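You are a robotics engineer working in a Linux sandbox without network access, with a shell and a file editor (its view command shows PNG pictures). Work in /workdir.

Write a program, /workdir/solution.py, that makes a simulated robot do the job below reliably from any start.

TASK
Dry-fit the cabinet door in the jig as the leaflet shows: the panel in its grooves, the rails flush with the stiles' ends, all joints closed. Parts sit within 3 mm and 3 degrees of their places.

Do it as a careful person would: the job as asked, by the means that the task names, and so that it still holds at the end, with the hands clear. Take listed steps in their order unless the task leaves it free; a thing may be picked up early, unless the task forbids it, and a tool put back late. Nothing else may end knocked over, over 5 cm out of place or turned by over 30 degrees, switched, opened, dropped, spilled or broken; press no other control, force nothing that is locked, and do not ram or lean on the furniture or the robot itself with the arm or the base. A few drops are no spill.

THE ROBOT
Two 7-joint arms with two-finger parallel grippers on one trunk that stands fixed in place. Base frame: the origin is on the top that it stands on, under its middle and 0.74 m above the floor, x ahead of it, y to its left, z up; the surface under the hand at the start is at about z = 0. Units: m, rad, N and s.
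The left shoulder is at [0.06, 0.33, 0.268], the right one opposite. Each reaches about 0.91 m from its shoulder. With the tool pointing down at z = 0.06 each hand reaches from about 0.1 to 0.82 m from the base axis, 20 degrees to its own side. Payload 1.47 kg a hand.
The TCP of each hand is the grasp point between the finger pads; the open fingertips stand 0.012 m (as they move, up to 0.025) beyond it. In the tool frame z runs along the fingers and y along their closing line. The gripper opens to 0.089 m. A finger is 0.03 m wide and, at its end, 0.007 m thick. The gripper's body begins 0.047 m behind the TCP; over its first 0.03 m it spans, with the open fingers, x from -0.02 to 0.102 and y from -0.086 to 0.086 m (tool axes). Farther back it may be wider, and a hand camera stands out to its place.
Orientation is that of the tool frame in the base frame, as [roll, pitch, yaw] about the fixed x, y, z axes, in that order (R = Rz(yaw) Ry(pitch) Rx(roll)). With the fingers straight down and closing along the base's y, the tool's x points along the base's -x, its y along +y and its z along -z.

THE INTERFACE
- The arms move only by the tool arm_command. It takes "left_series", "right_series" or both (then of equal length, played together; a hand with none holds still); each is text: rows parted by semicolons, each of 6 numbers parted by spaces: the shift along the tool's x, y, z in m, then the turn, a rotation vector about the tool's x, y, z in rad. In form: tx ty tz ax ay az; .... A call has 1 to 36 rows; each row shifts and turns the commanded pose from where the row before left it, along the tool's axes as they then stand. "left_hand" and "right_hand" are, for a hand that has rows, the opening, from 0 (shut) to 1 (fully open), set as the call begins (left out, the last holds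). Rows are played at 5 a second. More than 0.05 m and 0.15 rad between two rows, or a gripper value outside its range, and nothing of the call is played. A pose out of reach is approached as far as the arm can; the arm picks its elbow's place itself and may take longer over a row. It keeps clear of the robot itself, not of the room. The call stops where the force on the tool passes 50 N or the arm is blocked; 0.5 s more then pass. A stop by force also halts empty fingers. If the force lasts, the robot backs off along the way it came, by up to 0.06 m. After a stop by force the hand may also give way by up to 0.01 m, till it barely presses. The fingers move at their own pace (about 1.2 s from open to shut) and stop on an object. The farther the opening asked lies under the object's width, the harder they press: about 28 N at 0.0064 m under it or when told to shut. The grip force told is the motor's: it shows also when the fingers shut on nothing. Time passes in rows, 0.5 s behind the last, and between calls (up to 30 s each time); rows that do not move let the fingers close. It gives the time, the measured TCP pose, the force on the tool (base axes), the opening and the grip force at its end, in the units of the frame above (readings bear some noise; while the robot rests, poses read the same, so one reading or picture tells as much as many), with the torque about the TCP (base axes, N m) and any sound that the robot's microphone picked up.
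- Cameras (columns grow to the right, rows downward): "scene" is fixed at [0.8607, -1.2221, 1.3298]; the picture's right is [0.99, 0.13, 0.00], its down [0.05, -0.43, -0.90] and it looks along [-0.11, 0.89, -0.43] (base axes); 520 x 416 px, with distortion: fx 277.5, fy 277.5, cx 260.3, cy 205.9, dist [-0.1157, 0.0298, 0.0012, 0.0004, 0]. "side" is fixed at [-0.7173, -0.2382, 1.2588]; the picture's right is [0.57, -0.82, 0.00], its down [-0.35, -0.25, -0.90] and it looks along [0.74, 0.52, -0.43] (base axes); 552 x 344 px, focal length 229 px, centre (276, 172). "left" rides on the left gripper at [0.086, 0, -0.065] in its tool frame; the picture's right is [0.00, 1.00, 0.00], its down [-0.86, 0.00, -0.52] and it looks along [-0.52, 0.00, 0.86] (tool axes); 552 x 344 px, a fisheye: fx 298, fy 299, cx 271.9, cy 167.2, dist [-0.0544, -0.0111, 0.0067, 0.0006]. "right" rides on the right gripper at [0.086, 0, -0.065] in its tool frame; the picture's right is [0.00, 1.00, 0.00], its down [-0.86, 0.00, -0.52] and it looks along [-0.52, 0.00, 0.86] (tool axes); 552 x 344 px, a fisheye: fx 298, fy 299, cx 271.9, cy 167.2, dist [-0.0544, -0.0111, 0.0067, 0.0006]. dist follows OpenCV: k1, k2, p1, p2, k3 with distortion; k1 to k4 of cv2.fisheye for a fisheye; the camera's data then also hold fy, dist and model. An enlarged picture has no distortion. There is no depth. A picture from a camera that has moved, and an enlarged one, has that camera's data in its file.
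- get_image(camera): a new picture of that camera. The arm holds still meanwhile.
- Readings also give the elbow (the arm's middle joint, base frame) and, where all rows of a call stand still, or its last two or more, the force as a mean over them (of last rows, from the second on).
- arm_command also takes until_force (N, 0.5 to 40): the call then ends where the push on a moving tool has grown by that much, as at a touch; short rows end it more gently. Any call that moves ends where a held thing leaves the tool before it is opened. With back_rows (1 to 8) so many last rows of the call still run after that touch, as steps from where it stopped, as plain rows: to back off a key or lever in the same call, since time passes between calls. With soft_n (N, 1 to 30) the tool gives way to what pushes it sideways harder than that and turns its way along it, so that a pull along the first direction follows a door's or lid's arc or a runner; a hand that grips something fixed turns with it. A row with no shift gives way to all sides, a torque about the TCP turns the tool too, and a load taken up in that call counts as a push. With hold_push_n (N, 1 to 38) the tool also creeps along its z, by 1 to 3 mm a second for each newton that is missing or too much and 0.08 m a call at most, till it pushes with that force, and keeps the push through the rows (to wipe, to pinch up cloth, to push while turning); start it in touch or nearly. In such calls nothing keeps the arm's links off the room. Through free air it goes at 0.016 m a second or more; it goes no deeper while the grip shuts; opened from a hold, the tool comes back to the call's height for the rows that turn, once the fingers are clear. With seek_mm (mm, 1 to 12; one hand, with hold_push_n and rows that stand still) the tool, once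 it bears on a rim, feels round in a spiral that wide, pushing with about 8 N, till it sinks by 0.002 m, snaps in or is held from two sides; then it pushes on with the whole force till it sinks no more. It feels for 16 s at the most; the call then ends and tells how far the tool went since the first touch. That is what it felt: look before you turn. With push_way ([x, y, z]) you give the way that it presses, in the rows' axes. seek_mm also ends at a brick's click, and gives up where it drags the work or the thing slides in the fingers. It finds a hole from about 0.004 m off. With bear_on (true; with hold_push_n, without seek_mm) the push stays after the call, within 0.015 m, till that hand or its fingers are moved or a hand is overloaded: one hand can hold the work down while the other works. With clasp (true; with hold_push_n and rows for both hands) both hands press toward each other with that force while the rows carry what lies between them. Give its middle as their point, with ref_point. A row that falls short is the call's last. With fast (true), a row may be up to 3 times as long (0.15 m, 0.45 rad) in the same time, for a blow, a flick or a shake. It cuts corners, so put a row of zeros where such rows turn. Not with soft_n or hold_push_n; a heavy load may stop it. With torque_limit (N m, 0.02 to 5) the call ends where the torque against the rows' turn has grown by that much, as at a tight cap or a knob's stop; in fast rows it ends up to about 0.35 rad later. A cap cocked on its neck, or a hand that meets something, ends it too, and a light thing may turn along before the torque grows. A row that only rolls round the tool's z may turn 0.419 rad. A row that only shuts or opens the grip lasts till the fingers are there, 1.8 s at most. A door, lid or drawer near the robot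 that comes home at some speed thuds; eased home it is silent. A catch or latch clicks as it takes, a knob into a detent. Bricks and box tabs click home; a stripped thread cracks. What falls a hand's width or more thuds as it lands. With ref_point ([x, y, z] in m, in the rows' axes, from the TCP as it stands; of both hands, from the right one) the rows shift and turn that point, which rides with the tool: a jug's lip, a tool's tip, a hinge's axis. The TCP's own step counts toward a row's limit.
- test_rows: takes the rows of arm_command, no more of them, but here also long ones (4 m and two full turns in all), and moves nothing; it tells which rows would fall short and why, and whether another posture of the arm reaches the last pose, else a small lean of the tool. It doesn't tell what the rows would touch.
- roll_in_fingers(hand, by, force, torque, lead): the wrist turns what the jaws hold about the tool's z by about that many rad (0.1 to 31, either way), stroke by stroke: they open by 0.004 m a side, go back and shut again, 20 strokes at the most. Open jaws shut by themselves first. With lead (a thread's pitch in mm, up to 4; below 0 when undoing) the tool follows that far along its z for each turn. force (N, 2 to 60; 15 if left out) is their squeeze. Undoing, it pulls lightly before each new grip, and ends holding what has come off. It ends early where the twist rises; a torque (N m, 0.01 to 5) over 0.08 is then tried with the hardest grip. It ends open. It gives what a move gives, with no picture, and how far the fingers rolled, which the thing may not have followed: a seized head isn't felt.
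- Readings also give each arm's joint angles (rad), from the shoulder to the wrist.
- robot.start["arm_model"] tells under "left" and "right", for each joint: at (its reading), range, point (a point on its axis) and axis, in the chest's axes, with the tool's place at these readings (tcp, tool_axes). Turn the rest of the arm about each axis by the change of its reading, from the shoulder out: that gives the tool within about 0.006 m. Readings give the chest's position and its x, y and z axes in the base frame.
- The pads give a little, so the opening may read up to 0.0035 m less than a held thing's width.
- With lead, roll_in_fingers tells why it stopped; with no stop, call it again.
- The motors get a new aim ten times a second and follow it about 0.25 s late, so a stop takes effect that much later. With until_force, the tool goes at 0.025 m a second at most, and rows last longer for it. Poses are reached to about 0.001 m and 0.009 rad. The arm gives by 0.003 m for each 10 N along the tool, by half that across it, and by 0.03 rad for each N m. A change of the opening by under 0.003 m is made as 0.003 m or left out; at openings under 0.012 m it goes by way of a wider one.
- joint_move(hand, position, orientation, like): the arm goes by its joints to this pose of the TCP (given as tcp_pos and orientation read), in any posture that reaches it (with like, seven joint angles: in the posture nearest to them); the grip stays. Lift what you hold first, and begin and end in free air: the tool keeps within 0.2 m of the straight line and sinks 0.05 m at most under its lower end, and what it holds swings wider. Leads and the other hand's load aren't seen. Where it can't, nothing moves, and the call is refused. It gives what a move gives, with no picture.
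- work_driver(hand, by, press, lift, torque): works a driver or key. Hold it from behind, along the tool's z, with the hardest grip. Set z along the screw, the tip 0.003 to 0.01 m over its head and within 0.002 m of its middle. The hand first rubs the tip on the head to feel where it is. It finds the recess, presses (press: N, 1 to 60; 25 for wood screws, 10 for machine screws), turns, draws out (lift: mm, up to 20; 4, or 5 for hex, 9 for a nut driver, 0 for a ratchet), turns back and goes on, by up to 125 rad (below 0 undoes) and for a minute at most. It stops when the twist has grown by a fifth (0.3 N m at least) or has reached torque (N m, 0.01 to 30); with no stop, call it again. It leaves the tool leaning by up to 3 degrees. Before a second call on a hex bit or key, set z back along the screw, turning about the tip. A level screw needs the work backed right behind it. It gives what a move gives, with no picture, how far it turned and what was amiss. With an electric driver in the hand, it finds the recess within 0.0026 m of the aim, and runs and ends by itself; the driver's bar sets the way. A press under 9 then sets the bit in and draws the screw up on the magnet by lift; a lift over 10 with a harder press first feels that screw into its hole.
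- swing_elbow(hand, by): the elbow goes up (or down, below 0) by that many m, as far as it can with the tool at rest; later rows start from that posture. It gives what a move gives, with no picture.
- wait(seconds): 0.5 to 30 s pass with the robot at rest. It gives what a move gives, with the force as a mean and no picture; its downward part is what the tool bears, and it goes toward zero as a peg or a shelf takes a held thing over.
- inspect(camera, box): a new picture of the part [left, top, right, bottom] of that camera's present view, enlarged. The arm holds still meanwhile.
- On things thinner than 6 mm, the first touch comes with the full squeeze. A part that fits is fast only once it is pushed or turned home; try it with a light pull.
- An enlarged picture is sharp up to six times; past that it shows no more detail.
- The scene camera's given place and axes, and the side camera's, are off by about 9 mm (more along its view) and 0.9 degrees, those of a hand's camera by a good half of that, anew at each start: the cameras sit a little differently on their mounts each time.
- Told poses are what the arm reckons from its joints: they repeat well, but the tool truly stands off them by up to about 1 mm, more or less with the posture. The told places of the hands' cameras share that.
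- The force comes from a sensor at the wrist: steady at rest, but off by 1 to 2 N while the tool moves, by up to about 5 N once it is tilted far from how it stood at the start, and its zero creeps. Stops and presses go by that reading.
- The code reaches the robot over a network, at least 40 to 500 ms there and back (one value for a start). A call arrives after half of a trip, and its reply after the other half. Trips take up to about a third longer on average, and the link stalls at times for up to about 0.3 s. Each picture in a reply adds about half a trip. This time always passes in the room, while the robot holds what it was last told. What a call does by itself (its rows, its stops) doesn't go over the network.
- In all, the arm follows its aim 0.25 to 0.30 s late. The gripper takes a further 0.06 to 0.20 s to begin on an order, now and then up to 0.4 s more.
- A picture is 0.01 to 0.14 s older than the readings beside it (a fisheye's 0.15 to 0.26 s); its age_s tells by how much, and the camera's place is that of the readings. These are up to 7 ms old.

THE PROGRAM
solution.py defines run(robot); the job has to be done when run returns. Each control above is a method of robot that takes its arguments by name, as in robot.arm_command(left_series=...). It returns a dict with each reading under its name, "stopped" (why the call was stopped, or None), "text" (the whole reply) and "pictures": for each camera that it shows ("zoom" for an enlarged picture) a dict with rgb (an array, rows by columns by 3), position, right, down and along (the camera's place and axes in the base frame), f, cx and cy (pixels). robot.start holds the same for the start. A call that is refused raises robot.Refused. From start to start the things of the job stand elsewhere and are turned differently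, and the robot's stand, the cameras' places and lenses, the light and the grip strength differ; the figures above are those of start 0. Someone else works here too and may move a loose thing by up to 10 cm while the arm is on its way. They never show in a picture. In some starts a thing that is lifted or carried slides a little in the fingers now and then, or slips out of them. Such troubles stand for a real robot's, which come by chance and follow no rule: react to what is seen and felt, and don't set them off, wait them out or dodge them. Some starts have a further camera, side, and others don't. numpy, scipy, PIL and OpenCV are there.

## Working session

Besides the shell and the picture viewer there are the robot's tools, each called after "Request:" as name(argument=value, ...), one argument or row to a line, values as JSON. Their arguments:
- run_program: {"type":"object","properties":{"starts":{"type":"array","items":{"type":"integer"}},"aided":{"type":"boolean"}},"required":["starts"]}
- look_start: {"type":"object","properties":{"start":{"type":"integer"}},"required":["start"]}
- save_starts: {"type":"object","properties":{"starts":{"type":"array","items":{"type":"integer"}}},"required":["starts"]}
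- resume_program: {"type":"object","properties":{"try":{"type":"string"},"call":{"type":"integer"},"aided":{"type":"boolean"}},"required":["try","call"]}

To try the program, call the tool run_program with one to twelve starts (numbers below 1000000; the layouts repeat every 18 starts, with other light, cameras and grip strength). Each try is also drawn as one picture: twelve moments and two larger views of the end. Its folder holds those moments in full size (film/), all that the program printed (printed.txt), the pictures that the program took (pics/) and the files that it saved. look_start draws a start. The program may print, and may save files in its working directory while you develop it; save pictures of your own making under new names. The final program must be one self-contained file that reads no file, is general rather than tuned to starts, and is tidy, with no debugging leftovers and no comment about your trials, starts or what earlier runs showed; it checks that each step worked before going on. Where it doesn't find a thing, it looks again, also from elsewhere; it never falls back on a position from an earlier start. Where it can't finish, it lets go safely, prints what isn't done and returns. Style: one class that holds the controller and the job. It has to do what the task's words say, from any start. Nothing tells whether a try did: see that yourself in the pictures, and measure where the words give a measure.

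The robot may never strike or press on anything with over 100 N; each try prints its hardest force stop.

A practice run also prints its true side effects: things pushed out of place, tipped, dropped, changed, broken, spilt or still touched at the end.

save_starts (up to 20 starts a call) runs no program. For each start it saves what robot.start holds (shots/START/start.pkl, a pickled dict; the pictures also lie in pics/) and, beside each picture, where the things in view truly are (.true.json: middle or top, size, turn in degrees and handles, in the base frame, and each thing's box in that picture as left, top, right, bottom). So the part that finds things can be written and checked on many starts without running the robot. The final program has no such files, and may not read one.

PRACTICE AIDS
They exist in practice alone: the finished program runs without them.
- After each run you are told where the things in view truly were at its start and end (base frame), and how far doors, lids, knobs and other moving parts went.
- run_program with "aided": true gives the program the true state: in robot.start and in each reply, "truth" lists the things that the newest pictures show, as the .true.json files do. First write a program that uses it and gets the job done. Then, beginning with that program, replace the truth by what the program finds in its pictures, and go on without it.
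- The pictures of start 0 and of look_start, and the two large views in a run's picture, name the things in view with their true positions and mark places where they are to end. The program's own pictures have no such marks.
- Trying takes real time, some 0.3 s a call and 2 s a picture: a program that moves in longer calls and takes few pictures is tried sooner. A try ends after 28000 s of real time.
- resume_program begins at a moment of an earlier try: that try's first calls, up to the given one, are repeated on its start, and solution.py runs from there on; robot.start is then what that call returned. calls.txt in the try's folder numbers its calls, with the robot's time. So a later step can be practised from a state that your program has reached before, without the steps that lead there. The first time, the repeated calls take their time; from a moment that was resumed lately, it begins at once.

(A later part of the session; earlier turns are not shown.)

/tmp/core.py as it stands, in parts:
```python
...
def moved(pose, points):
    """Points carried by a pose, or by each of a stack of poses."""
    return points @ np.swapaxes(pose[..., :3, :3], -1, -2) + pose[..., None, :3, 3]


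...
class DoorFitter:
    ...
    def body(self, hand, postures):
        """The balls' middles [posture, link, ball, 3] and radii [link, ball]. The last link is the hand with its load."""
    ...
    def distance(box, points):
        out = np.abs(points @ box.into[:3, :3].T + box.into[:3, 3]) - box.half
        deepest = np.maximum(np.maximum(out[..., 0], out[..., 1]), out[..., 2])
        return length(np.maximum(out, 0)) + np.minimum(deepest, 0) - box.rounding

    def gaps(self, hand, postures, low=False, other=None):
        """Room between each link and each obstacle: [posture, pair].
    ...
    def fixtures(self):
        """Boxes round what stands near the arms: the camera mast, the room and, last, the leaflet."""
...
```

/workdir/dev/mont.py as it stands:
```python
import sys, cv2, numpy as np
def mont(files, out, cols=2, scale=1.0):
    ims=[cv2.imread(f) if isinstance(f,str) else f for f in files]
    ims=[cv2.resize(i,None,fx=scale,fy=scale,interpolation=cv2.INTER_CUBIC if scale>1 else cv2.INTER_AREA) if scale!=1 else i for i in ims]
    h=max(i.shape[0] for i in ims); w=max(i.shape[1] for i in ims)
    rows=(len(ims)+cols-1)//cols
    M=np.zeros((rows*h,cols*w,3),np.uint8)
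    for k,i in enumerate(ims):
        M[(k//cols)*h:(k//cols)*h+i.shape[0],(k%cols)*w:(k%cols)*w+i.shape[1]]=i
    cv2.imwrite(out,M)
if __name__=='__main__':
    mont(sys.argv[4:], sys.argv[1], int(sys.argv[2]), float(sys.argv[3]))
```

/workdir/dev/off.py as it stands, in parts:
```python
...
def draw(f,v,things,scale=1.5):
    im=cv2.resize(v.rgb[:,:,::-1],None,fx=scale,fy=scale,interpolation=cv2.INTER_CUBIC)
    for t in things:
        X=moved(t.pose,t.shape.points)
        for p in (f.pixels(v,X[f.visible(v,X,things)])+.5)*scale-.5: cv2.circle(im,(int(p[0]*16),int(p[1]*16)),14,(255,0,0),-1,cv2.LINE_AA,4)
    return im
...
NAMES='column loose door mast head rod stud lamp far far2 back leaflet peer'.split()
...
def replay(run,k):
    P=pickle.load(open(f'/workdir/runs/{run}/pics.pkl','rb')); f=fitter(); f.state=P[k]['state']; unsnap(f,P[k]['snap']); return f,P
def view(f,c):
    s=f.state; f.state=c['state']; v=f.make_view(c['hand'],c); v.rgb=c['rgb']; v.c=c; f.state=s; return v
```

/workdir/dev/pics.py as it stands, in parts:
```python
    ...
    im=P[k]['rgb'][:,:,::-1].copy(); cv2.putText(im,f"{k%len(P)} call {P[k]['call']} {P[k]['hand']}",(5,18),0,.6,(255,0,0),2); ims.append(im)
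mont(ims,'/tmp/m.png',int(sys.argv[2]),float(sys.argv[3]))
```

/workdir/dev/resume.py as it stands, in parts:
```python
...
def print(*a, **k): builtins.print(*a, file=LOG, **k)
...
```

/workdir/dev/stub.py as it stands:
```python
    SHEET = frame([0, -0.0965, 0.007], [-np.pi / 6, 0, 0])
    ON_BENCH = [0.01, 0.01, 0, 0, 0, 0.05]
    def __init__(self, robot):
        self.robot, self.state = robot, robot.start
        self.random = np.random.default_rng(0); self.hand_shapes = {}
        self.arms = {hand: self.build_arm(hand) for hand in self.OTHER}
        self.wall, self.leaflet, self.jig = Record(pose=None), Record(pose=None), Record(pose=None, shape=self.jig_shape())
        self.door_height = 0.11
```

```bash
cd /workdir && sed -n 216,430p src/60_handle.py; cat dev/watch.py dev/main.py dev/build
```

```text
        for goal in itertools.chain(good, goals[self.relooks % 5:100:5]):
            yield [frame((goal - flat)[:3, 3] * [1, 1, 0]) @ part.pose]

    def drag(self, part):
        """Draw a part to a better place under the fingertips. Returns whether there was a way."""
        axis = np.abs(part.pose[2, :3]).argmax()
        flat = part.pose @ frame(turn=np.cross(part.pose[2, :3], np.eye(3)[axis] * -np.sign(part.pose[2, axis])))
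        flat[2, 3] = part.kind.size[axis] / 2
        if abs(part.pose[2, axis]) > 0.9988 and part.pose[2, 3] < flat[2, 3] + 0.005:
            part.pose = flat
        presses = [press for press in self.presses(part) if self.strokes(part, press[:1], *press[1:])]
        for way in self.drag_ways(part, flat) if presses else ():
            way = np.array([part.pose, *way])
            if self.room_between(part.shape, frame([0, 0, 0.002]) @ self.line(way, 0.012), self.things(part)) < -0.002:
                continue
            strokes = list(itertools.islice((stroke for tool, opening, cost in presses
                                             for stroke in self.strokes(part, way @ inverse(way[0]) @ tool, opening, cost)), 8))
            if strokes:
                stroke = min(strokes, key=lambda stroke: stroke.cost)
                hand, first = stroke.hand, stroke.tools[0]
                print('   drag', hand, part.kind.name, part.pose[:3, 3], 'to', way[-1][:3, 3], round(motion(way[-1] @ inverse(part.pose))[5], 2), first[:3, 2], round(stroke.opening, 3), round(stroke.cost))  #D
                push = 9 if part.pose is flat else 5
                self.touch_down(part, stroke)
                self.play(hand, frame((self.tool(hand) - first)[:3, 3]) @ np.array([first] * 3 + stroke.tools), 0.006,
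                          hold_push_n=push, push_way=(-first[2, :3]).tolist())
                print('   dragged', self.state['stopped'], self.state[hand + '_contact_force'], self.state[hand + '_torque'], mm(inverse(stroke.tools[-1]) @ self.tool(hand)))  #D
                self.last_seen = way[-1, :2, 3]
                return True
        return False

    def berths(self, part):
        """Where the panel can lie flat against the jig's side, the nearest first. At that edge y points up and z away."""
        berths = []
        for yaw, along, (span, turn) in itertools.product((0, np.pi), np.linspace(-0.1, 0.1, 11), ((0.094, 0), (0.144, np.pi / 2))):
            edge = self.jig.pose @ frame(turn=[0, 0, yaw]) @ frame([along, -0.07, 0.003], [np.pi / 2, 0, 0])
            pose = edge @ frame([0, 0, span / 2], [0, turn, 0])
            if (self.on_bench(moved(edge, np.array([[0, 0, span + 0.03]])), 0.01)[0]
                    and self.room_between(part.shape, frame(0.008 * edge[:3, 2]) @ pose, self.things(part)) > 0.003):
                berths.append(Record(edge=edge, span=span, pose=pose, away=self.apart(part, pose)[0]))
        return sorted(berths, key=lambda berth: berth.away + berth.span + 2 * length((berth.edge - self.jig.pose)[:3, 3]))

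    def pivots(self, part, berth):
        """The strokes by which the fingers' sides shove the panel home into a berth and raise it like a ladder."""
        span = berth.span
        tips = [(-0.003, span + berth.away + 0.01), (-0.003, span), (0.7 * span, 0.7 * span), (span - 0.02, 0.005)]
        strokes = []
        for side in (1, -1):
            tool = frame(turn=[np.pi / 2 - 0.04, 0, 0]) @ frame([0, 0.015, -self.fingertip(0.056)], [0, 0, side * np.pi / 2])
            strokes += self.strokes(part, [berth.edge @ frame([0, *tip]) @ tool for tip in tips], 0.056, 0)
        return strokes

    def stand_up(self, part):
        """Raise a flat panel onto its edge, if it lies in a berth. Returns whether it does."""
        options = [(stroke.cost + 200 * berth.away, berth, stroke) for berth in self.berths(part) if berth.away < 0.005 / berth.span
                   for stroke in self.pivots(part, berth)]
        if not options:
            return False
        _, berth, stroke = min(options, key=lambda option: option[0])
        hand, up, out = stroke.hand, berth.edge[:3, 1], berth.edge[:3, 2]
        print('   stand up', hand, berth.pose[:3, 3], berth.span, round(berth.away, 3), out, stroke.tools[0][:3, 0], round(stroke.cost))  #D
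        tare = self.touch_down(part, stroke)
        self.play(hand, [frame(0.001 * up) @ self.tool(hand)])
        self.feel(hand, [frame(-(berth.away + 0.015) * out) @ self.tool(hand)], 0.001, 3)
        self.feel(hand, [frame(-0.004 * up) @ self.tool(hand)], 0.0005, 3)
        if abs((self.tool(hand) - stroke.tools[1])[:3, 3] @ out) > 0.005:
            raise RuntimeError('the panel does not come flush with the jig')
        end = frame((stroke.tools[-1] - stroke.tools[1])[:3, 3]) @ self.tool(hand)
        t0 = self.tool(hand)  #D
        print('   home', mm(inverse(stroke.tools[1]) @ t0))  #D
        rays = [np.cos(angle) * out + np.sin(angle) * up for angle in (0, 0, 0.03, *np.arange(0.1, 1.1, 0.12))]
        for ray, next_ray in zip(rays, rays[1:]):
            push = (self.force(hand) - tare) @ ray
            print('   arc', round(push, 1), np.round((self.state[hand + '_contact_force'] - tare) @ berth.edge[:3, :3], 1), np.round(1000 * ((self.tool(hand) - t0)[:3, 3] @ berth.edge[:3, :3] + [0, 0, berth.span]), 1), self.picture(hand, self.tool(hand)[:3, 3] - [0, 0, 0.03], 0.4) and '')  #D
            if push < 1 and ray[2] > 0.6:
                break
            give = np.clip((push - 5) / 5000, -0.001, 0.001)
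            self.play(hand, [frame(berth.span * (next_ray - ray) + give * next_ray) @ self.tool(hand)], 0.003)
        if not self.feel(hand, [frame(0.012 * out) @ end], 0.002, 5):
            self.feel(hand, [end], 0.0007, 5)
        print('   end', self.state['stopped'], self.force(hand) - tare, mm(inverse(end) @ self.tool(hand)), self.picture(hand, self.tool(hand)[:3, 3] - [0, 0, 0.03], 0.5) and '')  #D
        self.play(hand, [frame(0.008 * out), frame(0.012 * out + 0.06 * up)] @ self.tool(hand), 0.003)
        return True

    # ------------------------------------------------------------------ building the door

    def watch(self, hand):
        """Bring a camera to where it sees the door's face."""
        own_side = unit(np.array([0.25, 1 if hand == 'left' else -1, 0]))
        ways = [frame(turn=[0, 0, yaw])[:3, 0] for yaw in np.arange(24) * np.pi / 12]
        offsets = np.array([way * reach + [0, 0, height] for way in ways for reach, height in ((0.33, 0.19), (0.27, 0.25))])
        merits = np.abs(offsets @ self.change_of_view() @ self.jig.pose[:3, 1]) + 0.6 * offsets @ own_side
        if not self.aim(hand, self.jig.pose[:3, 3] + [0, 0, 0.11], offsets[np.argsort(-merits)]):
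            raise RuntimeError(f'the {hand} hand cannot get a view of the door')

    def door_views(self, working=None):
        """Pictures from both hands, tied to the jig. A working hand looks down past its fingers."""
        views = [self.picture(hand, (self.tool(hand) @ frame([0, 0, 0.08]))[:3, 3], 0.55) if hand == working
                 else self.picture(hand, self.jig.pose[:3, 3] + [0, 0, 0.11], 0.45)
                 for hand in sorted(self.arms, key=lambda hand: hand != working)]
        self.adjust([self.jig], views, [(view, self.IN_VIEW) for view in views], (10, 8, 6, 4, 3, 2, 2),
                    self.things(self.jig) + [arm.load for arm in self.arms.values() if arm.load])
        return views

    def gauge(self, hand):
        """Measure where the held part is, against the jig and in the fingers."""
        part = self.arms[hand].load
        part.pose = self.tool(hand) @ part.in_hand
        views = self.door_views(hand)
        tool = self.camera(views[0]) @ inverse(views[0].told @ views[0].arm.mount.pose) @ self.tool(hand)
        part.pose = tool @ part.in_hand
        quality = self.search(part, views, self.slips(part), self.IN_GRIP, self.things())
        print('   gauge', round(quality, 2), [round(float(self.support(self.jig, [v], [part, *self.fitted])), 2) for v in views], 'slip', mm(inverse(tool @ part.in_hand) @ part.pose), end=' ')  #D
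        if quality < 0.4:
            raise RuntimeError(f'the {part.kind.name} is not to be seen in the hand')
        part.in_hand = inverse(tool) @ part.pose

    def line_up(self, hand, goal):
        """Move the held part till the pictures show it at the goal. Returns the tool's pose for that."""
        part = self.arms[hand].load
        for _ in range(5):
            self.gauge(hand)
            print('off', mm(inverse(goal) @ part.pose))  #D
            miss = length(moved(goal - part.pose, part.shape.corners)).max()
            aim = goal @ inverse(part.pose) @ self.tool(hand)
            way = [frame([0, 0, max(part.pose[2, 3] - goal[2, 3], 0)]) @ aim, aim]
            if not self.has_room(hand, way):
                break
            if self.feel(hand, way, 0.003, 6):
                self.play(hand, [frame([0, 0, 0.008]) @ self.tool(hand)], 0.003)
            elif miss < 0.003:
                return aim
        raise RuntimeError(f'the {part.kind.name} does not come into line')

    def lower(self, hand, seat, goal):
        """Lower the held part till it sits in its seat; where it lands on an edge, try beside that."""
        for x, y in ((0, 0), (0, 0), (0, 1), (0, -1), (1, 0), (-1, 0)):
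            beside = frame(self.jig.pose[:3, :2] @ [x, y] * 0.0012) @ goal
            for height in seat.stages:
                tool = frame([0, 0, -height]) @ self.line_up(hand, frame([0, 0, height]) @ beside)
            self.feel(hand, [frame([0, 0, height]) @ tool, frame([0, 0, -0.005]) @ tool], 0.0015, 8)
            print('   lower', x, y, mm(inverse(tool) @ self.tool(hand)), self.state[hand + '_contact_force'], self.state[hand + '_torque'], bool(self.state['stopped']))  #D
            short = self.tool(hand)[2, 3] - tool[2, 3]
            if short > 0.0015:
                self.gauge(hand)
                short = moved(self.arms[hand].load.pose - goal, seat.kind.shape.corners)[:, 2].max() - 0.001
                print('short', round(short * 1000, 1))  #D
            if short <= 0.0015:
                return
            self.rise(hand)
            self.relooks += 1
            self.watch(self.OTHER[hand])
        raise RuntimeError(f'the {seat.name} does not go in')

    def set_in(self, seat, hold):
        """Carry the held part over its seat, line it up under the other hand's eye, lower it and let go."""
        hand, part = hold.hand, self.arms[hold.hand].load
        self.travel(hand, hold.postures[-1])
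        self.watch(self.OTHER[hand])
        self.lower(hand, seat, hold.goal)
        self.note_door(seat, part)
        self.release(hand, hold.openings[-1], 0.045)
        self.rise(hand)
        self.grip(hand, 0.089)
        if self.misfits(self.door_views(hand), [seat]):
            self.check_door()

    def note_door(self, seat, part):
        """Note that a part sits in a seat, or none."""
        seat.part = part
        if part:
            part.pose = seat.pose
        self.fitted = [seat.part for seat in self.seats if seat.part]
        self.door_height = max([0.11] + [moved(part.pose, part.shape.corners)[:, 2].max() for part in self.fitted])

    def misfits(self, views, seats):
        """Those of the seats whose part the pictures do not show in its place. Closed joints show no edge."""
        misfits = []
        for seat in seats:
            shape, others = Record(**vars(seat.kind.shape)), self.things(seat.part)
            for other in others:
                free = self.depth(other.shape, moved(inverse(other.pose) @ seat.pose, shape.points)) > 0.0008
                shape.points, shape.ways = shape.points[free], shape.ways[free]
            seen = Record(shape=shape, pose=seat.pose)
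            self.adjust([seen], views, [(seen, self.IN_GRIP / 3)], (6, 5, 4, 3, 2, 2), others)
            along, _, up = (moved(seen.pose - seat.pose, shape.corners) @ self.jig.pose[:3, :3]).T
            print('   check', seat.name, round(self.support(seen, views, others), 2), mm(inverse(seat.pose) @ seen.pose))  #D
            if self.support(seen, views, others) < 0.35 or abs(along.mean()) > 0.0022 or up.max() > 0.003:
                misfits.append(seat)
        return misfits

    def check_door(self):
        """Look at the door from both sides. A part that is off its seat has to be found and fitted anew."""
        for hand in self.arms:
            self.park(hand)
        for hand in self.arms:
            self.watch(hand)
        views = self.door_views()
        if self.support(self.jig, views, self.things(self.jig)) < 0.55:
            self.find_jig()
            self.lay_out_seats()
            self.watch('right')
            views = self.door_views()
        framed = self.panel if self.seats[-1].part else None
        for seat in self.misfits(views, [seat for seat in self.seats if seat.part and seat.kind is not framed]):
            self.note_door(seat, None)
            self.last_seen = seat.pose[:2, 3]


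import pickle, time
np.set_printoptions(precision=4, suppress=True, linewidth=170)
import traceback
MAX_CALLS = 1800
def pack(p): return p and {k: (v.name if k == 'kind' else vars(v) if k == 'grasp' else v) for k, v in vars(p).items() if k != 'shape'}
def snap(f): return dict(jig=f.jig.pose, leaf=f.leaflet.pose, wall=f.wall.pose, boards={h: b.pose for h, b in f.boards.items()}, arms={h: (a.mount.pose, a.rest, pack(a.load)) for h, a in f.arms.items()}, loose=[pack(p) for p in f.loose], seats=[pack(t.part) for t in f.seats])
def unsnap(f, S):
    def unpack(d): return d and Record(**{**d, 'kind': getattr(f, d['kind']), 'shape': getattr(f, d['kind']).shape, 'grasp': Record(**d.get('grasp', {}))})
    f.jig.pose, f.leaflet.pose, f.wall.pose = S['jig'], S['leaf'], S['wall']; f.loose = [unpack(d) for d in S['loose']]
    for h, a in f.arms.items(): f.boards[h].pose = S['boards'][h]; a.mount.pose, a.rest, a.load = *S['arms'][h][:2], unpack(S['arms'][h][2])
    for t, d in zip(f.seats, S['seats']): t.part = unpack(d)
    f.jig.pose is None or f.lay_out_seats()
class Watch:
    def __init__(s, r): s.r = r; s.start = r.start; s.Refused = r.Refused; s.pics = []; s.trace = []; s.n = 0; s.tag = ''
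    def __getattr__(s, n):
        def f(**k):
            assert s.n < MAX_CALLS
            o = getattr(s.r, n)(**k); s.n += 1
            for l in o['text'].split('\n'):
                if 'leant' in l or ('stopped' in l and 'until_force' not in k): print('!!', s.n, n, l[:130], o.get(('left' if 'left' in l or 'left_series' in k else 'right') + '_joint angles'))
            if n == 'inspect':
                c = dict(o['pictures']['zoom']); c.update(hand=k['camera'], state=s.last, call=s.n, tag=s.tag, truth=o.get('truth')); c['snap'] = snap(s.f); c['stack'] = [fr.name for fr in traceback.extract_stack()[-9:-2]]; s.pics.append(c); print(f'<{len(s.pics) - 1}>', end='')
            else: s.last = {a: b for a, b in o.items() if a not in ('pictures', 'text', 'truth')}; s.trace.append((s.n, n, s.last, [fr.name for fr in traceback.extract_stack()[-7:-1]]))
            return o
        return f
    def save(s): pickle.dump(s.trace, open('trace.pkl', 'wb')); pickle.dump(s.pics, open('pics.pkl', 'wb')); print('cpu', round(time.process_time()), 'calls', s.n, 'pics', len(s.pics))
def mm(T): return '[' + ' '.join(f'{v:.1f}' for v in 1000 * motion(T)[:3]) + '|' + ' '.join(f'{v:.0f}' for v in 1000 * motion(T)[3:]) + ']'
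def show(h, pose):
    T = pose @ h.grasp.pose
    return f"{h.hand[0]} w{h.grasp.width*1000:.0f} o{[round(o*1000) for o in h.openings]} t{np.round(h.grasp.touch*1000).astype(int)} lean{np.degrees(np.arccos(min(1,-T[2,2]))):.0f} c{h.cost:.0f}"
import builtins, io, traceback
LOG = io.StringIO()
def print(*a, **k): builtins.print(*a, file=LOG, **k)
def run(robot):
    w = Watch(robot); f = w.f = DoorFitter(w)
    try: f.run()
    except AssertionError: print('!! call limit')
    except Exception: print('!!', traceback.format_exc().replace('\n', '\n!! '))
    w.save(); open('log.txt', 'w').write(LOG.getvalue())
    pickle.dump(dict(snap=snap(f), state=w.last), open('end.pkl', 'wb'))
    for l in LOG.getvalue().split('\n'):
        if any(k in l for k in ('!!', 'Setback', 'Giving', 'fitted', 'cpu', 'drag', 'clear')): builtins.print(l[:170])
#!/bin/sh
cd /workdir && cat src/*.py dev/watch.py dev/${1:-main}.py > solution.py && python3 -m py_compile solution.py
```

```bash
cd /workdir && cat dev/off.py dev/tr.py dev/t_esc3.py; cut -c1-200 runs/031_start9/log.txt
```

```text
import sys,types,glob,pickle,time,os; sys.path.insert(0,'/workdir/dev')
import numpy as np, cv2
from mont import mont
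np.set_printoptions(precision=4,suppress=True,linewidth=200)
files=sorted(glob.glob('/workdir/src/*.py')); src=''.join(open(f).read() for f in files)
if '__init__' not in src: src+=open('/workdir/dev/stub.py').read()
open(f'/tmp/core{os.getpid()}','w').write(src); os.replace(f'/tmp/core{os.getpid()}','/tmp/core.py'); sys.path.insert(0,'/tmp'); from core import *
def fitter(n=14): return DoorFitter(Record(start=pickle.load(open(f'/workdir/shots/{n}/start.pkl','rb'))))
def load(run,f=None):
    f=f or fitter(); V=[]
    for c in pickle.load(open(f'/workdir/runs/{run}/pics.pkl','rb')):
        if c is None: V.append(None); continue
        if 'state' in c: f.state=c['state']
        else:
            f.state=dict(f.state)
            for h,q in c['q'].items():
                T=f.forward(h,q)[0][0]; f.state.update({h+'_joint angles':q,h+'_tcp_pos':T[:3,3],h+'_orientation':Rotation.from_matrix(T[:3,:3]).as_euler('xyz')})
        v=f.make_view(c['hand'],c); v.rgb=c['rgb']; v.c=c; V.append(v)
    return f,V
def draw(f,v,things,scale=1.5):
    im=cv2.resize(v.rgb[:,:,::-1],None,fx=scale,fy=scale,interpolation=cv2.INTER_CUBIC)
    for t in things:
        X=moved(t.pose,t.shape.points)
        for p in (f.pixels(v,X[f.visible(v,X,things)])+.5)*scale-.5: cv2.circle(im,(int(p[0]*16),int(p[1]*16)),14,(255,0,0),-1,cv2.LINE_AA,4)
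    return im
def calib(f,V,hand='right'):
    f.jig.pose=f.find_steel_plate(V); f.adjust([f.jig],V,[(f.jig,f.ON_BENCH),(f.arms[hand].mount,[.006,.006,.012,.012,.012,.012])],(20,16,16,12,12,8,8,6,4,3,2,2))
def ray(f,v,u,w):
    C=f.camera(v); return C[:3,3],unit(C[:3,:3]@np.r_[(np.array([u,w])-v.centre)/v.focal,1])
def tri(R):
    A=sum(np.eye(3)-np.outer(d,d) for o,d in R); return np.linalg.solve(A,sum((np.eye(3)-np.outer(d,d))@o for o,d in R))
def rect(f,v,o,a,b,m,n):
    g=np.array(o)+np.arange(m)[None,:,None]*np.array(a)+np.arange(n)[:,None,None]*np.array(b)
    return cv2.remap(v.rgb[:,:,::-1],f.pixels(v,g).astype(np.float32),None,cv2.INTER_CUBIC)
NAMES='column loose door mast head rod stud lamp far far2 back leaflet peer'.split()
def worst(f,h,q,**k):
    g=f.gaps(h,q,**k)[0]; n=len(NAMES); return [(int(i//n),NAMES[i%n],round(float(g[i]),3)) for i in np.argsort(g)[:2]]
def tag(V,*t): return [v for v in V if v.c['tag'] in t]
RUNS={n:f'018_start{n}' for n in (0,12)}|{n:f'019_start{n}' for n in (1,2,3,5,7,9,11,13)}|{n:f'020_start{n}' for n in (4,6,8,10,15,16,17,41)}
def ready(n):
    f,V=load(RUNS[n],fitter(n)); f.views_of=lambda h,*a,**k:tag(V,'jig' if h=='right' else 'jigleft'); f.find_jig(); f.bv=f.bench_views; f.calibrate('left',f.jig.pose); f.lay_out_seats(); return f,V
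def truth(n,name=''):
    import json
    T={}
    for p in glob.glob(f'/workdir/shots/{n}/pics/*.true.json'):
        for t in json.load(open(p))['things']: T[t['name']+str(t['centre'])]=t
    return [t for t in T.values() if name in t['name']]
exec(open('/workdir/dev/watch.py').read())
def replay(run,k):
    P=pickle.load(open(f'/workdir/runs/{run}/pics.pkl','rb')); f=fitter(); f.state=P[k]['state']; unsnap(f,P[k]['snap']); return f,P
def view(f,c):
    s=f.state; f.state=c['state']; v=f.make_view(c['hand'],c); v.rgb=c['rgb']; v.c=c; f.state=s; return v
import pickle,sys
for n,c,s,st in pickle.load(open(f'/workdir/runs/{sys.argv[1]}/trace.pkl','rb')):
    h=sys.argv[2]
    if int(sys.argv[3])<=n<=int(sys.argv[4]): print(n,c[:4],s['time_s'],s[h+'_tcp_pos'],s[h+'_orientation'],s[h+'_contact_force'],s[h+'_torque'],s[h+'_grip_width'],str(s['stopped'])[:30],'/'.join(st[-3:]))
from off import *
import core as S
from fake import Fake
from builtins import print
S.print=lambda *a,**k: print(*a,end=' ',flush=True)
for n in map(int,sys.argv[1:]):
    r=Fake(n,S,.05); f=r.f=S.DoorFitter(r); t=time.time()
    if f.joints('left')[1]>=.05: print(n,'free'); continue
    f.wall.pose=S.frame([-.002,.519+.1*(n%18==1),0])
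    T=truth(n,'leaflet')
    if not T: print(n,'no truth'); continue
    T=T[0]; yaw=np.radians(T['yaw']); f.leaflet.pose=S.frame([*T['centre'][:2],0],[0,0,yaw])
    def slide(goal): f.leaflet.pose=goal if goal is not home else f.leaflet.pose
    home=f.leaflet.pose; f.slide_leaflet=slide
    print(n,np.round(T['centre'][:2],3),round(yaw,2),end=' ')
    try:
        fol=f.follow
        def follow(h,P):
            r.trace=[]; c=r.calls; fol(h,P)
            if h=='left':
                g=f.gaps('left',np.array(r.trace[4:])).min(1); k=g.argmin()
                print(f.gaps('left',P[4:]).min().round(3),r.calls-c,worst(f,'left',r.trace[4+k])[0],k,end=' | ')
        f.follow=follow
        f.free_left_arm(); print(round(time.time()-t),flush=True)
    except RuntimeError as e: print(n,e,flush=True)
<0><1><2><3>calibrate right 0.83 [0.4789 0.1209 2.996 ]
<4><5>find leaflet 0.78 [0.2008 0.0109 1.6093]
<6><7><8>find rod over the left arm 0.68 [ 0.0016  0.5216 -0.0034]
shift 0.08
<9><10>find leaflet 0.75 [ 0.2038 -0.0686  1.6117]
<11><12>find leaflet 0.74 [0.1995 0.0128 1.6126]
<13><14><15><16>calibrate left 0.79 [0.478  0.121  2.9929]
<17><18><19><20>   find stile [0.32, 0.29, 0.29]
   find stile [0.32, 0.29, 0.29]
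   find panel [0.76, 0.75, 0.75]
   find rail [0.76, 0.76, 0.76]
   find rail [0.74, 0.7, 0.7]
<21><22><23><24>   find stile [0.88, 0.88, 0.65]
   find stile [0.65, 0.62, 0.56]
<25><26><27>   examine stile 0.65 [1.0 -2.0 -1.6|3073 -2 -1]
240 bottom stile l w19 o[45] t[-40   0 -10] lean9 c5 r w19 o[45] t[ 0  0 10] lean0 c2
<28>   sight left 0.41 [-0.9 -1.2 -0.0|-0 -0 0]
248 Setback: the stile is no longer where it was.
<29><30><31><32>   find stile [0.81, 0.81, 0.81]
   find stile [0.8, 0.79, 0.79]
<33><34><35>   examine stile 0.71 [-0.2 0.3 -0.9|2 -1 -1]
278 bottom stile r w19 o[45, 45] t[ 0  0 10] lean4 c4 None
<36>   sight right 0.87 [-0.1 -0.1 0.0|-0 0 0]
<37>   sight right 0.85 [-0.0 -0.1 0.1|0 0 0]
   gripped 0.0192 [0.4, -0.1, 0.1] [0.3 -0.1 1.2|-4 5 -5]
   weight stile 1.6 False
<38><39>   gauge 0.85 [0.87, 0.76] slip [-0.1 -1.0 -4.0|0 5 -0] off [0.7 -0.2 26.6|-7 -0 3]
<40><41>   gauge 0.86 [0.89, 0.76] slip [0.0 -0.3 -0.2|-1 1 1] off [0.0 -0.1 -0.2|-0 4 -5]
   lower 0 0 [0.8 -0.2 -24.1|4 3 -2] [0.3, -0.6, -2.0] [-0.03, 0.08, -0.03] True
<42><43>   gauge 0.84 [0.82, 0.79] slip [-0.1 0.1 -1.1|-1 -5 -1] short 23.1
<44><45>   gauge 0.84 [0.88, 0.78] slip [0.3 0.1 1.5|-1 3 -0] off [-0.0 -0.2 31.0|2 -5 3]
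<46><47>   gauge 0.87 [0.89, 0.79] slip [0.0 -0.1 -0.2|-1 1 0] off [0.1 0.2 -0.0|1 -4 -6]
   lower 0 0 [0.5 0.3 0.6|1 2 -3] [0.2, -0.8, 0.4] [-0.02, 0.05, -0.02] True
<48><49>   check bottom stile 0.88 [-1.0 -0.3 -1.8|0 1 0]
<50><51><52>   examine rail 0.82 [0.9 -0.3 0.3|-5 4 -2]
344 first rail l w19 o[45, 45] t[  3   0 -16] lean15 c8 None
<53>   sight left 0.83 [-0.2 -0.5 0.3|0 0 0]
<54>   sight left 0.91 [-0.1 0.0 0.0|0 0 0]
   gripped 0.0189 [0.8, 1.0, -0.6] [0.5 0.1 0.5|3 9 2]
   weight rail 0.5 False
<55><56>   gauge 0.83 [0.88, 0.82] slip [-3.1 -0.2 5.0|1 16 1] off [-2.8 0.3 -24.2|0 19 -5]
<57><58>   gauge 0.8 [0.88, 0.82] slip [-0.4 0.2 0.3|0 -1 -0] off [-1.0 -0.2 -0.0|3 -2 3]
<59><60>   gauge 0.8 [0.89, 0.82] slip [0.0 -0.0 0.1|0 -1 0] off [-1.0 -0.2 -33.9|3 -3 3]
<61><62>   gauge 0.79 [0.87, 0.83] slip [-0.0 0.1 0.1|0 7 -0] off [0.6 0.5 -0.7|-5 7 -6]
   lower 0 0 [-0.2 -0.8 0.7|-3 -1 -3] [0.6, 1.0, 0.0] [-0.12, 0.13, 0.03] True
<63><64>   check first rail 0.81 [0.4 -0.3 -0.5|1 3 0]
<65><66><67>   examine rail 0.63 [-0.0 -1.1 -0.0|5 -1 -10]
450 second rail r w57 o[83] t[  0   5 -26] lean11 c10 l w19 o[45] t[  0   0 -17] lean0 c2
<68>   sight right 0.83 [-0.0 -0.2 0.5|-0 0 0]
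<69>   sight right 0.83 [0.0 0.0 -0.2|-0 0 0]
   gripped 0.0567 [0.5, -0.1, -0.1] [-0.4 0.3 -0.0|-4 -1 -1]
   weight rail 0.8 False
<70>   sight left 0.87 [-0.9 -1.9 -0.3|43 -4 -18]
<71>   sight left 0.87 [0.2 -0.1 -0.2|1 4 1]
   gripped 0.0192 [1.4, 0.6, 0.4] [-0.3 -0.1 0.2|2 -2 -2]
<72><73>   gauge 0.82 [0.92, 0.82] slip [-0.1 -0.0 -0.2|-0 9 1] off [0.3 0.8 -82.1|7 10 1]
<74><75>   gauge 0.84 [0.91, 0.81] slip [0.4 0.1 0.3|-1 -5 1] off [-0.4 0.1 -1.0|-4 2 2]
<76><77>   gauge 0.83 [0.9, 0.82] slip [0.2 0.2 -0.0|0 2 1] off [-0.4 0.3 -34.0|0 -8 -5]
<78><79>   gauge 0.77 [0.88, 0.84] slip [-0.3 -0.3 0.5|-1 -0 -0] off [0.3 -0.2 -0.5|2 2 2]
   lower 0 0 [-0.7 0.1 0.2|4 2 -6] [0.2, 1.7, -0.1] [-0.15, 0.12, -0.01] True
<80><81>   check second rail 0.76 [-0.5 0.1 -0.2|-0 -0 0]
<82><83><84>   examine panel 0.79 [-0.2 0.5 -0.8|-22 -4 -1]
536 panel l w6 o[32, 32] t[-22   0 -28] lean15 c7 None
<85>   sight left 0.81 [-0.2 -0.5 0.0|0 0 -0]
<86>   sight left 0.71 [-0.2 0.1 0.1|-0 -0 0]
   gripped 0.0059 [0.8, 1.0, -0.4] [0.3 -0.2 1.4|-2 2 6]
   weight panel 0.7 False
<87><88>   gauge 0.83 [0.88, 0.83] slip [-2.4 0.1 19.3|-1 -2 -2] off [-3.2 -0.4 -12.1|3 -2 -3]
<89><90>   gauge 0.86 [0.89, 0.83] slip [0.1 -0.1 0.1|1 5 -0] off [-0.2 0.0 -0.4|2 4 -3]
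   lower 0 0 [2.6 -0.4 0.1|-1 -5 4] [-0.3, 1.8, 3.2] [-0.07, 0.38, 0.11] False
<91><92>   check panel 0.65 [-0.8 0.1 -0.5|-0 1 0]
<93><94><95>   examine stile 0.88 [-0.3 0.2 0.9|-1 -1 -0]
618 top stile r w19 o[45, 45] t[  0   0 -10] lean0 c3 None
<96>   sight right 0.84 [0.2 -0.6 -0.1|-0 0 -0]
<97>   sight right 0.81 [0.1 -0.0 -0.1|0 0 -0]
   gripped 0.0189 [0.6, 0.2, 2.2] [-0.0 -0.3 -0.4|1 2 -0]
   weight stile 1.3 False
632 Setback: the stile slipped out of the right hand.
<98><99>   check bottom stile 0.73 [-1.0 -0.0 0.2|-0 3 -0]
   check first rail 0.79 [0.7 -0.0 -0.5|0 2 0]
   check second rail 0.85 [0.7 -0.0 -0.2|0 1 0]
   check panel 0.65 [-0.8 0.0 -0.6|-0 4 -0]
<100><101><102><103>   find stile [0.83, 0.83, 0.83]
<104><105><106>   examine stile 0.87 [0.5 -0.5 -0.1|14 -2 4]
672 top stile r w19 o[45, 45] t[  0   0 -10] lean0 c3 None
<107>   sight right 0.83 [0.3 -0.6 -0.2|-0 0 -0]
<108>   sight right 0.8 [0.1 -0.1 -0.0|-0 -0 -0]
   gripped 0.0189 [0.1, 0.9, 2.3] [0.4 -0.0 0.7|0 7 -1]
   weight stile 1.8 False
!! 687 arm_command stopped in row 4 (right hand): the held thing left the tool; the commanded pose is now the measured one [-0.272, 0.424, -0.016, 1.304, 0.007, 1.421, -0.145]
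687 Setback: the stile slipped out of the right hand.
<109><110>   check bottom stile 0.81 [-0.7 -0.0 0.1|0 1 -0]
   check first rail 0.81 [0.4 -0.0 -1.0|0 8 0]
   check second rail 0.78 [0.5 -0.0 -0.3|0 3 0]
   check panel 0.69 [-0.9 -0.0 -0.9|0 4 -0]
<111><112><113><114>   find stile [0.8, 0.8, 0.56]
<115><116><117>   examine stile 0.74 [-0.3 0.9 0.2|-3113 -0 -3]
727 top stile l w57 o[83] t[43  4  0] lean14 c12 r w19 o[45] t[  0   0 -10] lean0 c2
<118>   sight left 0.75 [-0.5 0.2 -0.3|-0 -0 -0]
<119>   sight left 0.73 [0.2 0.0 -0.5|-0 -0 -0]
   gripped 0.0573 [0.9, 1.6, -0.7] [0.2 -0.3 0.7|-1 -3 0]
   weight stile 1.7 False
!! 743 arm_command stopped in row 6 (left hand): the held thing left the tool; the commanded pose is now the measured one [0.468, 0.332, 0.098, 1.698, 0.278, 1.157, 0.922]
743 Setback: the stile slipped out of the left hand.
Giving up: the stile slipped out of the left hand.
Not fitted: top stile.
cpu 134 calls 747 pics 120
```

```bash
cd /workdir; python3 dev/tr.py 031_start9 right 626 634; python3 dev/tr.py 031_start9 right 680 688; python3 dev/tr.py 031_start9 left 737 744
```

```text
626 arm_ 1389.5 [0.5235, -0.2967, 0.1145] [-3.14, 0.003, -0.096] [0.5, 0.4, 0.3] [-0.05, 0.08, 0.0] 0.045 None take/grip/play
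627 wait 1390.7 [0.5235, -0.2967, 0.1145] [-3.14, 0.003, -0.096] [0.5, 0.5, 0.5] [-0.07, 0.09, 0.0] 0.045 None fetch/take/force
628 arm_ 1395.5 [0.5243, -0.2968, 0.0553] [-3.138, -0.003, -0.096] [0.6, -0.2, 0.6] [0.02, 0.09, -0.01] 0.045 None take/feel/play
629 arm_ 1397.0 [0.5241, -0.2967, 0.0552] [-3.138, -0.003, -0.096] [0.6, 0.2, 2.2] [0.0, 0.38, 0.01] 0.0189 None take/grip/play
630 arm_ 1398.9 [0.5239, -0.2964, 0.0797] [-3.138, -0.003, -0.096] [0.7, 0.3, -1.0] [-0.04, 0.11, -0.02] 0.0189 None lift/feel/play
631 wait 1400.0 [0.5239, -0.2964, 0.08] [-3.138, -0.003, -0.096] [0.8, 0.4, -0.8] [-0.05, 0.12, -0.02] 0.0189 None fetch/lift/force
632 arm_ 1401.5 [0.5243, -0.2964, 0.102] [-3.138, -0.003, -0.096] [0.2, 0.7, 0.4] [-0.11, 0.02, -0.01] 0.0 stopped in row 5 (right hand): rise/feel/play
633 arm_ 1402.3 [0.5243, -0.2964, 0.102] [-3.138, -0.003, -0.096] [0.3, 0.6, 0.4] [-0.08, 0.05, -0.01] 0.0 None clear_hands/grip/play
634 arm_ 1405.6 [0.5236, -0.2964, 0.1667] [-3.138, -0.003, -0.096] [0.2, 0.3, 0.2] [-0.05, 0.03, 0.0] 0.0 None rise/feel/play
680 wait 1518.6 [0.5245, -0.2971, 0.1156] [3.141, 0.002, -0.098] [0.2, 0.4, 0.2] [-0.05, 0.04, 0.0] 0.045 None fetch/take/force
681 arm_ 1523.7 [0.5239, -0.2972, 0.0529] [-3.138, -0.005, -0.098] [0.2, 0.8, 0.5] [-0.12, 0.03, 0.01] 0.0443 None take/feel/play
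682 arm_ 1525.1 [0.5244, -0.2972, 0.0539] [-3.138, -0.007, -0.096] [0.1, 0.9, 2.3] [-0.09, 0.26, 0.0] 0.0189 None take/grip/play
683 arm_ 1527.0 [0.5238, -0.297, 0.0782] [-3.141, 0.0, -0.098] [0.2, 0.4, -1.3] [-0.06, 0.05, 0.0] 0.0189 None lift/feel/play
684 wait 1528.1 [0.5237, -0.2971, 0.0781] [-3.141, -0.002, -0.098] [0.5, 0.3, -1.6] [-0.04, 0.09, -0.01] 0.0189 None fetch/lift/force
685 arm_ 1533.2 [0.5242, -0.2974, 0.1886] [-3.141, 0.0, -0.098] [-0.3, 0.9, -1.7] [-0.13, -0.05, -0.01] 0.0189 None rise/feel/play
686 arm_ 1538.0 [0.5146, -0.1087, 0.2375] [-2.567, 0.261, 0.323] [0.3, 1.0, -1.5] [-0.14, -0.01, 0.06] 0.0189 None travel/follow/play
687 arm_ 1539.5 [0.5139, -0.0743, 0.2408] [-2.571, 0.316, 0.389] [0.9, 0.7, -0.3] [-0.05, 0.11, 0.1] 0.0 stopped in row 4 (right hand): travel/follow/play
688 arm_ 1540.3 [0.5137, -0.0741, 0.2412] [-2.569, 0.316, 0.389] [0.6, 0.8, -0.1] [-0.07, 0.07, 0.1] 0.0 None clear_hands/grip/play
737 wait 1678.9 [0.5099, 0.0047, 0.0938] [-3.063, 0.232, 0.342] [0.9, 1.5, -1.0] [-0.18, 0.18, 0.05] 0.0828 None fetch/take/force
738 arm_ 1683.9 [0.4945, 0.0049, 0.0336] [-3.063, 0.239, 0.342] [0.9, 1.4, -1.0] [-0.17, 0.19, 0.05] 0.0828 None take/feel/play
739 arm_ 1685.9 [0.4946, 0.005, 0.0338] [-3.063, 0.239, 0.34] [0.9, 1.6, -0.7] [-0.21, 0.21, 0.04] 0.0573 None take/grip/play
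740 arm_ 1687.8 [0.4947, 0.0046, 0.0585] [-3.063, 0.238, 0.34] [1.3, 1.5, -2.9] [-0.18, 0.18, 0.05] 0.0573 None lift/feel/play
741 wait 1688.9 [0.4946, 0.0047, 0.0583] [-3.063, 0.238, 0.34] [1.2, 1.5, -2.7] [-0.17, 0.17, 0.05] 0.0573 None fetch/lift/force
742 arm_ 1694.8 [0.4955, 0.0062, 0.184] [-3.063, 0.238, 0.34] [0.5, 1.4, -2.9] [-0.15, 0.08, 0.05] 0.0573 None rise/feel/play
743 arm_ 1697.0 [0.5, -0.0125, 0.2055] [3.018, 0.26, 0.461] [0.9, 1.6, -0.7] [-0.21, 0.16, 0.03] 0.0369 stopped in row 6 (left hand):  travel/follow/play
744 arm_ 1698.8 [0.5001, -0.0124, 0.2053] [3.018, 0.26, 0.461] [0.6, 1.3, -0.8] [-0.17, 0.13, 0.02] 0.0887 None clear_hands/grip/play
```

```bash
cd /workdir && for s in 6 1 17; do echo "== $s"; cut -c1-230 runs/031_start$s/log.txt; done; ls runs/031_start6 runs/031_start6/film
```

```text
== 6
<0><1><2><3>calibrate right 0.78 [0.4464 0.0349 2.4857]
<4><5>find leaflet 0.77 [0.1651 0.0007 1.5213]
<6><7><8>find rod over the left arm 0.62 [ 0.0004  0.5214 -0.0028]
shift 0.08
!! 39 arm_command the right upper arm leant on something, up to 16 N [1.855, -1.049, -0.007, 2.84, -0.628, 1.246, 0.422]
!! 40 arm_command the right upper arm leant on something, up to 9 N [1.857, -1.056, -0.003, 2.861, -0.606, 1.271, 0.422]
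<9><10>find leaflet 0.78 [ 0.1642 -0.0593  1.525 ]
Setback: the leaflet did not come along.
!! 57 arm_command the right upper arm leant on something, up to 15 N [1.899, -1.054, -0.037, 2.834, -0.651, 1.271, 0.438]
!! 58 arm_command the right upper arm leant on something, up to 9 N [1.895, -1.042, -0.024, 2.854, -0.632, 1.29, 0.454]
<11><12>find leaflet 0.73 [ 0.1605 -0.06    1.541 ]
Setback: the leaflet did not come along.
!! 87 arm_command the right upper arm leant on something, up to 14 N [1.909, -1.058, -0.054, 2.834, -0.658, 1.271, 0.436]
!! 88 arm_command the right upper arm leant on something, up to 9 N [1.904, -1.045, -0.021, 2.857, -0.637, 1.297, 0.471]
<13><14>find leaflet 0.76 [ 0.1615 -0.0592  1.5527]
Giving up: the leaflet did not come along.
Not fitted: bottom stile, first rail, second rail, panel, top stile.
cpu 26 calls 100 pics 15
== 1
<0><1><2><3>calibrate right 0.83 [0.529  0.1284 3.1067]
<4><5>find leaflet 0.76 [0.1903 0.0441 1.7046]
<6><7><8>find rod over the left arm 0.72 [-0.0002  0.6225 -0.003 ]
shift 0.09
<9><10>find leaflet 0.78 [ 0.2005 -0.0442  1.7016]
!! 116 arm_command the left upper arm leant on something, up to 37 N [-0.187, 0.415, -0.129, 1.325, 0.059, 1.405, -0.171]
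!! 117 arm_command the left upper arm leant on something, up to 25 N [-0.187, 0.415, -0.131, 1.325, 0.059, 1.405, -0.171]
<11><12>find leaflet 0.77 [0.1988 0.0082 1.7199]
Setback: the leaflet did not come along.
!! 139 arm_command the left upper arm leant on something, up to 34 N [-0.187, 0.415, -0.129, 1.325, 0.059, 1.405, -0.171]
!! 140 arm_command the left upper arm leant on something, up to 25 N [-0.187, 0.414, -0.131, 1.325, 0.059, 1.405, -0.171]
<13><14>find leaflet 0.72 [0.2002 0.007  1.7137]
Setback: the leaflet did not come along.
!! 160 arm_command the left upper arm leant on something, up to 34 N [-0.187, 0.415, -0.129, 1.325, 0.059, 1.405, -0.171]
!! 161 arm_command the left upper arm leant on something, up to 27 N [-0.187, 0.415, -0.129, 1.325, 0.059, 1.405, -0.171]
!! 161 arm_command stopped in row 1 (left hand): the arm was blocked; the commanded pose is now the measured one [-0.187, 0.415, -0.129, 1.325, 0.059, 1.405, -0.171]
<15><16>find leaflet 0.81 [0.1987 0.009  1.705 ]
Giving up: the leaflet did not come along.
Not fitted: bottom stile, first rail, second rail, panel, top stile.
cpu 43 calls 179 pics 17
== 17
<0><1><2><3>calibrate right 0.79 [ 0.4742 -0.0057  0.1956]
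<4><5>find leaflet 0.71 [0.1961 0.0404 1.5439]
<6><7><8>find rod over the left arm 0.52 [-0.0033  0.5335  0.0014]
shift 0.1
<9><10>find leaflet 0.68 [ 0.1966 -0.0505  1.5574]
!! 102 arm_command the left forearm leant on something, up to 37 N [-1.381, -1.166, 0.482, 1.648, -0.387, 1.438, 1.033]
!! 102 arm_command stopped in row 3 (left hand): the arm was blocked (forearm on something outside); the commanded pose is now the measured one [-1.381, -1.166, 0.482, 1.648, -0.387, 1.438, 1.033]
!! 103 arm_command the left forearm leant on something, up to 11 N [-1.162, -1.21, 0.415, 1.703, -0.304, 1.41, 0.953]
!! 107 arm_command the left forearm leant on something, up to 30 N [-1.405, -1.175, 0.478, 1.658, -0.36, 1.414, 0.972]
!! 107 arm_command stopped in row 2 (left hand): the arm was blocked; the commanded pose is now the measured one [-1.405, -1.175, 0.478, 1.658, -0.36, 1.414, 0.972]
!! 108 arm_command the left forearm leant on something, up to 5 N [-1.168, -1.213, 0.403, 1.714, -0.246, 1.403, 0.909]
!! 115 arm_command the left forearm leant on something, up to 39 N [-1.396, -1.171, 0.483, 1.658, -0.37, 1.421, 0.972]
!! 115 arm_command stopped in row 3 (left hand): the arm was blocked (forearm on something outside); the commanded pose is now the measured one [-1.396, -1.171, 0.483, 1.658, -0.37, 1.421, 0.972]
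!! 116 arm_command the left forearm leant on something, up to 44 N [-1.161, -1.21, 0.405, 1.716, -0.251, 1.403, 0.916]
!! 121 arm_command the left forearm leant on something, up to 39 N [-1.365, -1.182, 0.475, 1.651, -0.37, 1.442, 0.956]
!! 121 arm_command stopped in row 2 (left hand): the arm was blocked (forearm on something outside); the commanded pose is now the measured one [-1.365, -1.182, 0.475, 1.651, -0.37, 1.442, 0.956]
Giving up: the left arm does not get through.
Not fitted: bottom stile, first rail, second rail, panel, top stile.
cpu 35 calls 124 pics 11
runs/031_start6:
calls.txt
end.pkl
film
film.png
log.txt
pics
pics.pkl
printed.txt
solution.py
trace.pkl

runs/031_start6/film:
00_0s.png
01_21s.png
02_36s.png
03_53s.png
04_68s.png
05_105s.png
06_119s.png
07_147s.png
08_168s.png
09_206s.png
10_229s.png
11_266s.png
```

```bash
cd /workdir && cat > /tmp/a.py <<'E'
from off import *
for run,h,q in (('031_start17','left',[-1.381, -1.166, 0.482, 1.648, -0.387, 1.438, 1.033]),('031_start17','left',[-1.405, -1.175, 0.478, 1.658, -0.36, 1.414, 0.972]),('031_start17','left',[-1.365, -1.182, 0.475, 1.651, -0.37, 1.442, 0.956])):
    f,P=replay(run,10)
    g=f.gaps(h,np.array(q))[0]; n=len(NAMES)
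    print([(int(i//n),NAMES[i%n],round(float(g[i]),3)) for i in np.argsort(g)[:6]])
    m,r=f.body(h,np.array(q)); rod=f.fixtures()[2]
    d=f.distance(rod,m[0])-r; i=np.unravel_index(d.argmin(),d.shape); print(i,m[0][i],r[i], moved(f.wall.pose,np.array([[0,-.374,.46]])))
ims=[]
f.wall.pose=P[10]['snap']['wall']
for k in (6,7,8):
    v=view(f,P[k]); ims.append(draw(f,v,[f.wall],1.2))
cv2.imwrite('/tmp/m.png',np.hstack(ims))
E
dev/py /tmp/a.py; cat runs/031_start17/printed.txt | tail -5
```

```text
[(2, 'rod', 0.018), (1, 'rod', 0.03), (2, 'mast', 0.06), (2, 'loose', 0.06), (2, 'head', 0.06), (2, 'door', 0.06)]
(np.int64(2), np.int64(5)) [-0.0212  0.106   0.4731] 0.03866666666666667 [[-0.0028  0.1595  0.46  ]]
[(2, 'rod', 0.02), (1, 'rod', 0.036), (2, 'mast', 0.059), (2, 'loose', 0.06), (2, 'head', 0.06), (2, 'door', 0.06)]
(np.int64(2), np.int64(5)) [-0.0165  0.1025  0.4708] 0.03866666666666667 [[-0.0028  0.1595  0.46  ]]
[(2, 'rod', 0.02), (1, 'rod', 0.034), (2, 'mast', 0.055), (2, 'loose', 0.06), (2, 'head', 0.06), (2, 'door', 0.06)]
(np.int64(2), np.int64(5)) [-0.0261  0.1043  0.469 ] 0.03866666666666667 [[-0.0028  0.1595  0.46  ]]
!! 121 arm_command the left forearm leant on something, up to 39 N [-1.365, -1.182, 0.475, 1.651, -0.37, 1.442, 0.956]
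!! 121 arm_command stopped in row 2 (left hand): the arm was blocked (forearm on something outside); the commanded pose is now the measured one [-1.365, -1.182, 0.475, 1.
Giving up: the left arm does not get through.
Not fitted: bottom stile, first rail, second rail, panel, top stile.
cpu 35 calls 124 pics 11
```

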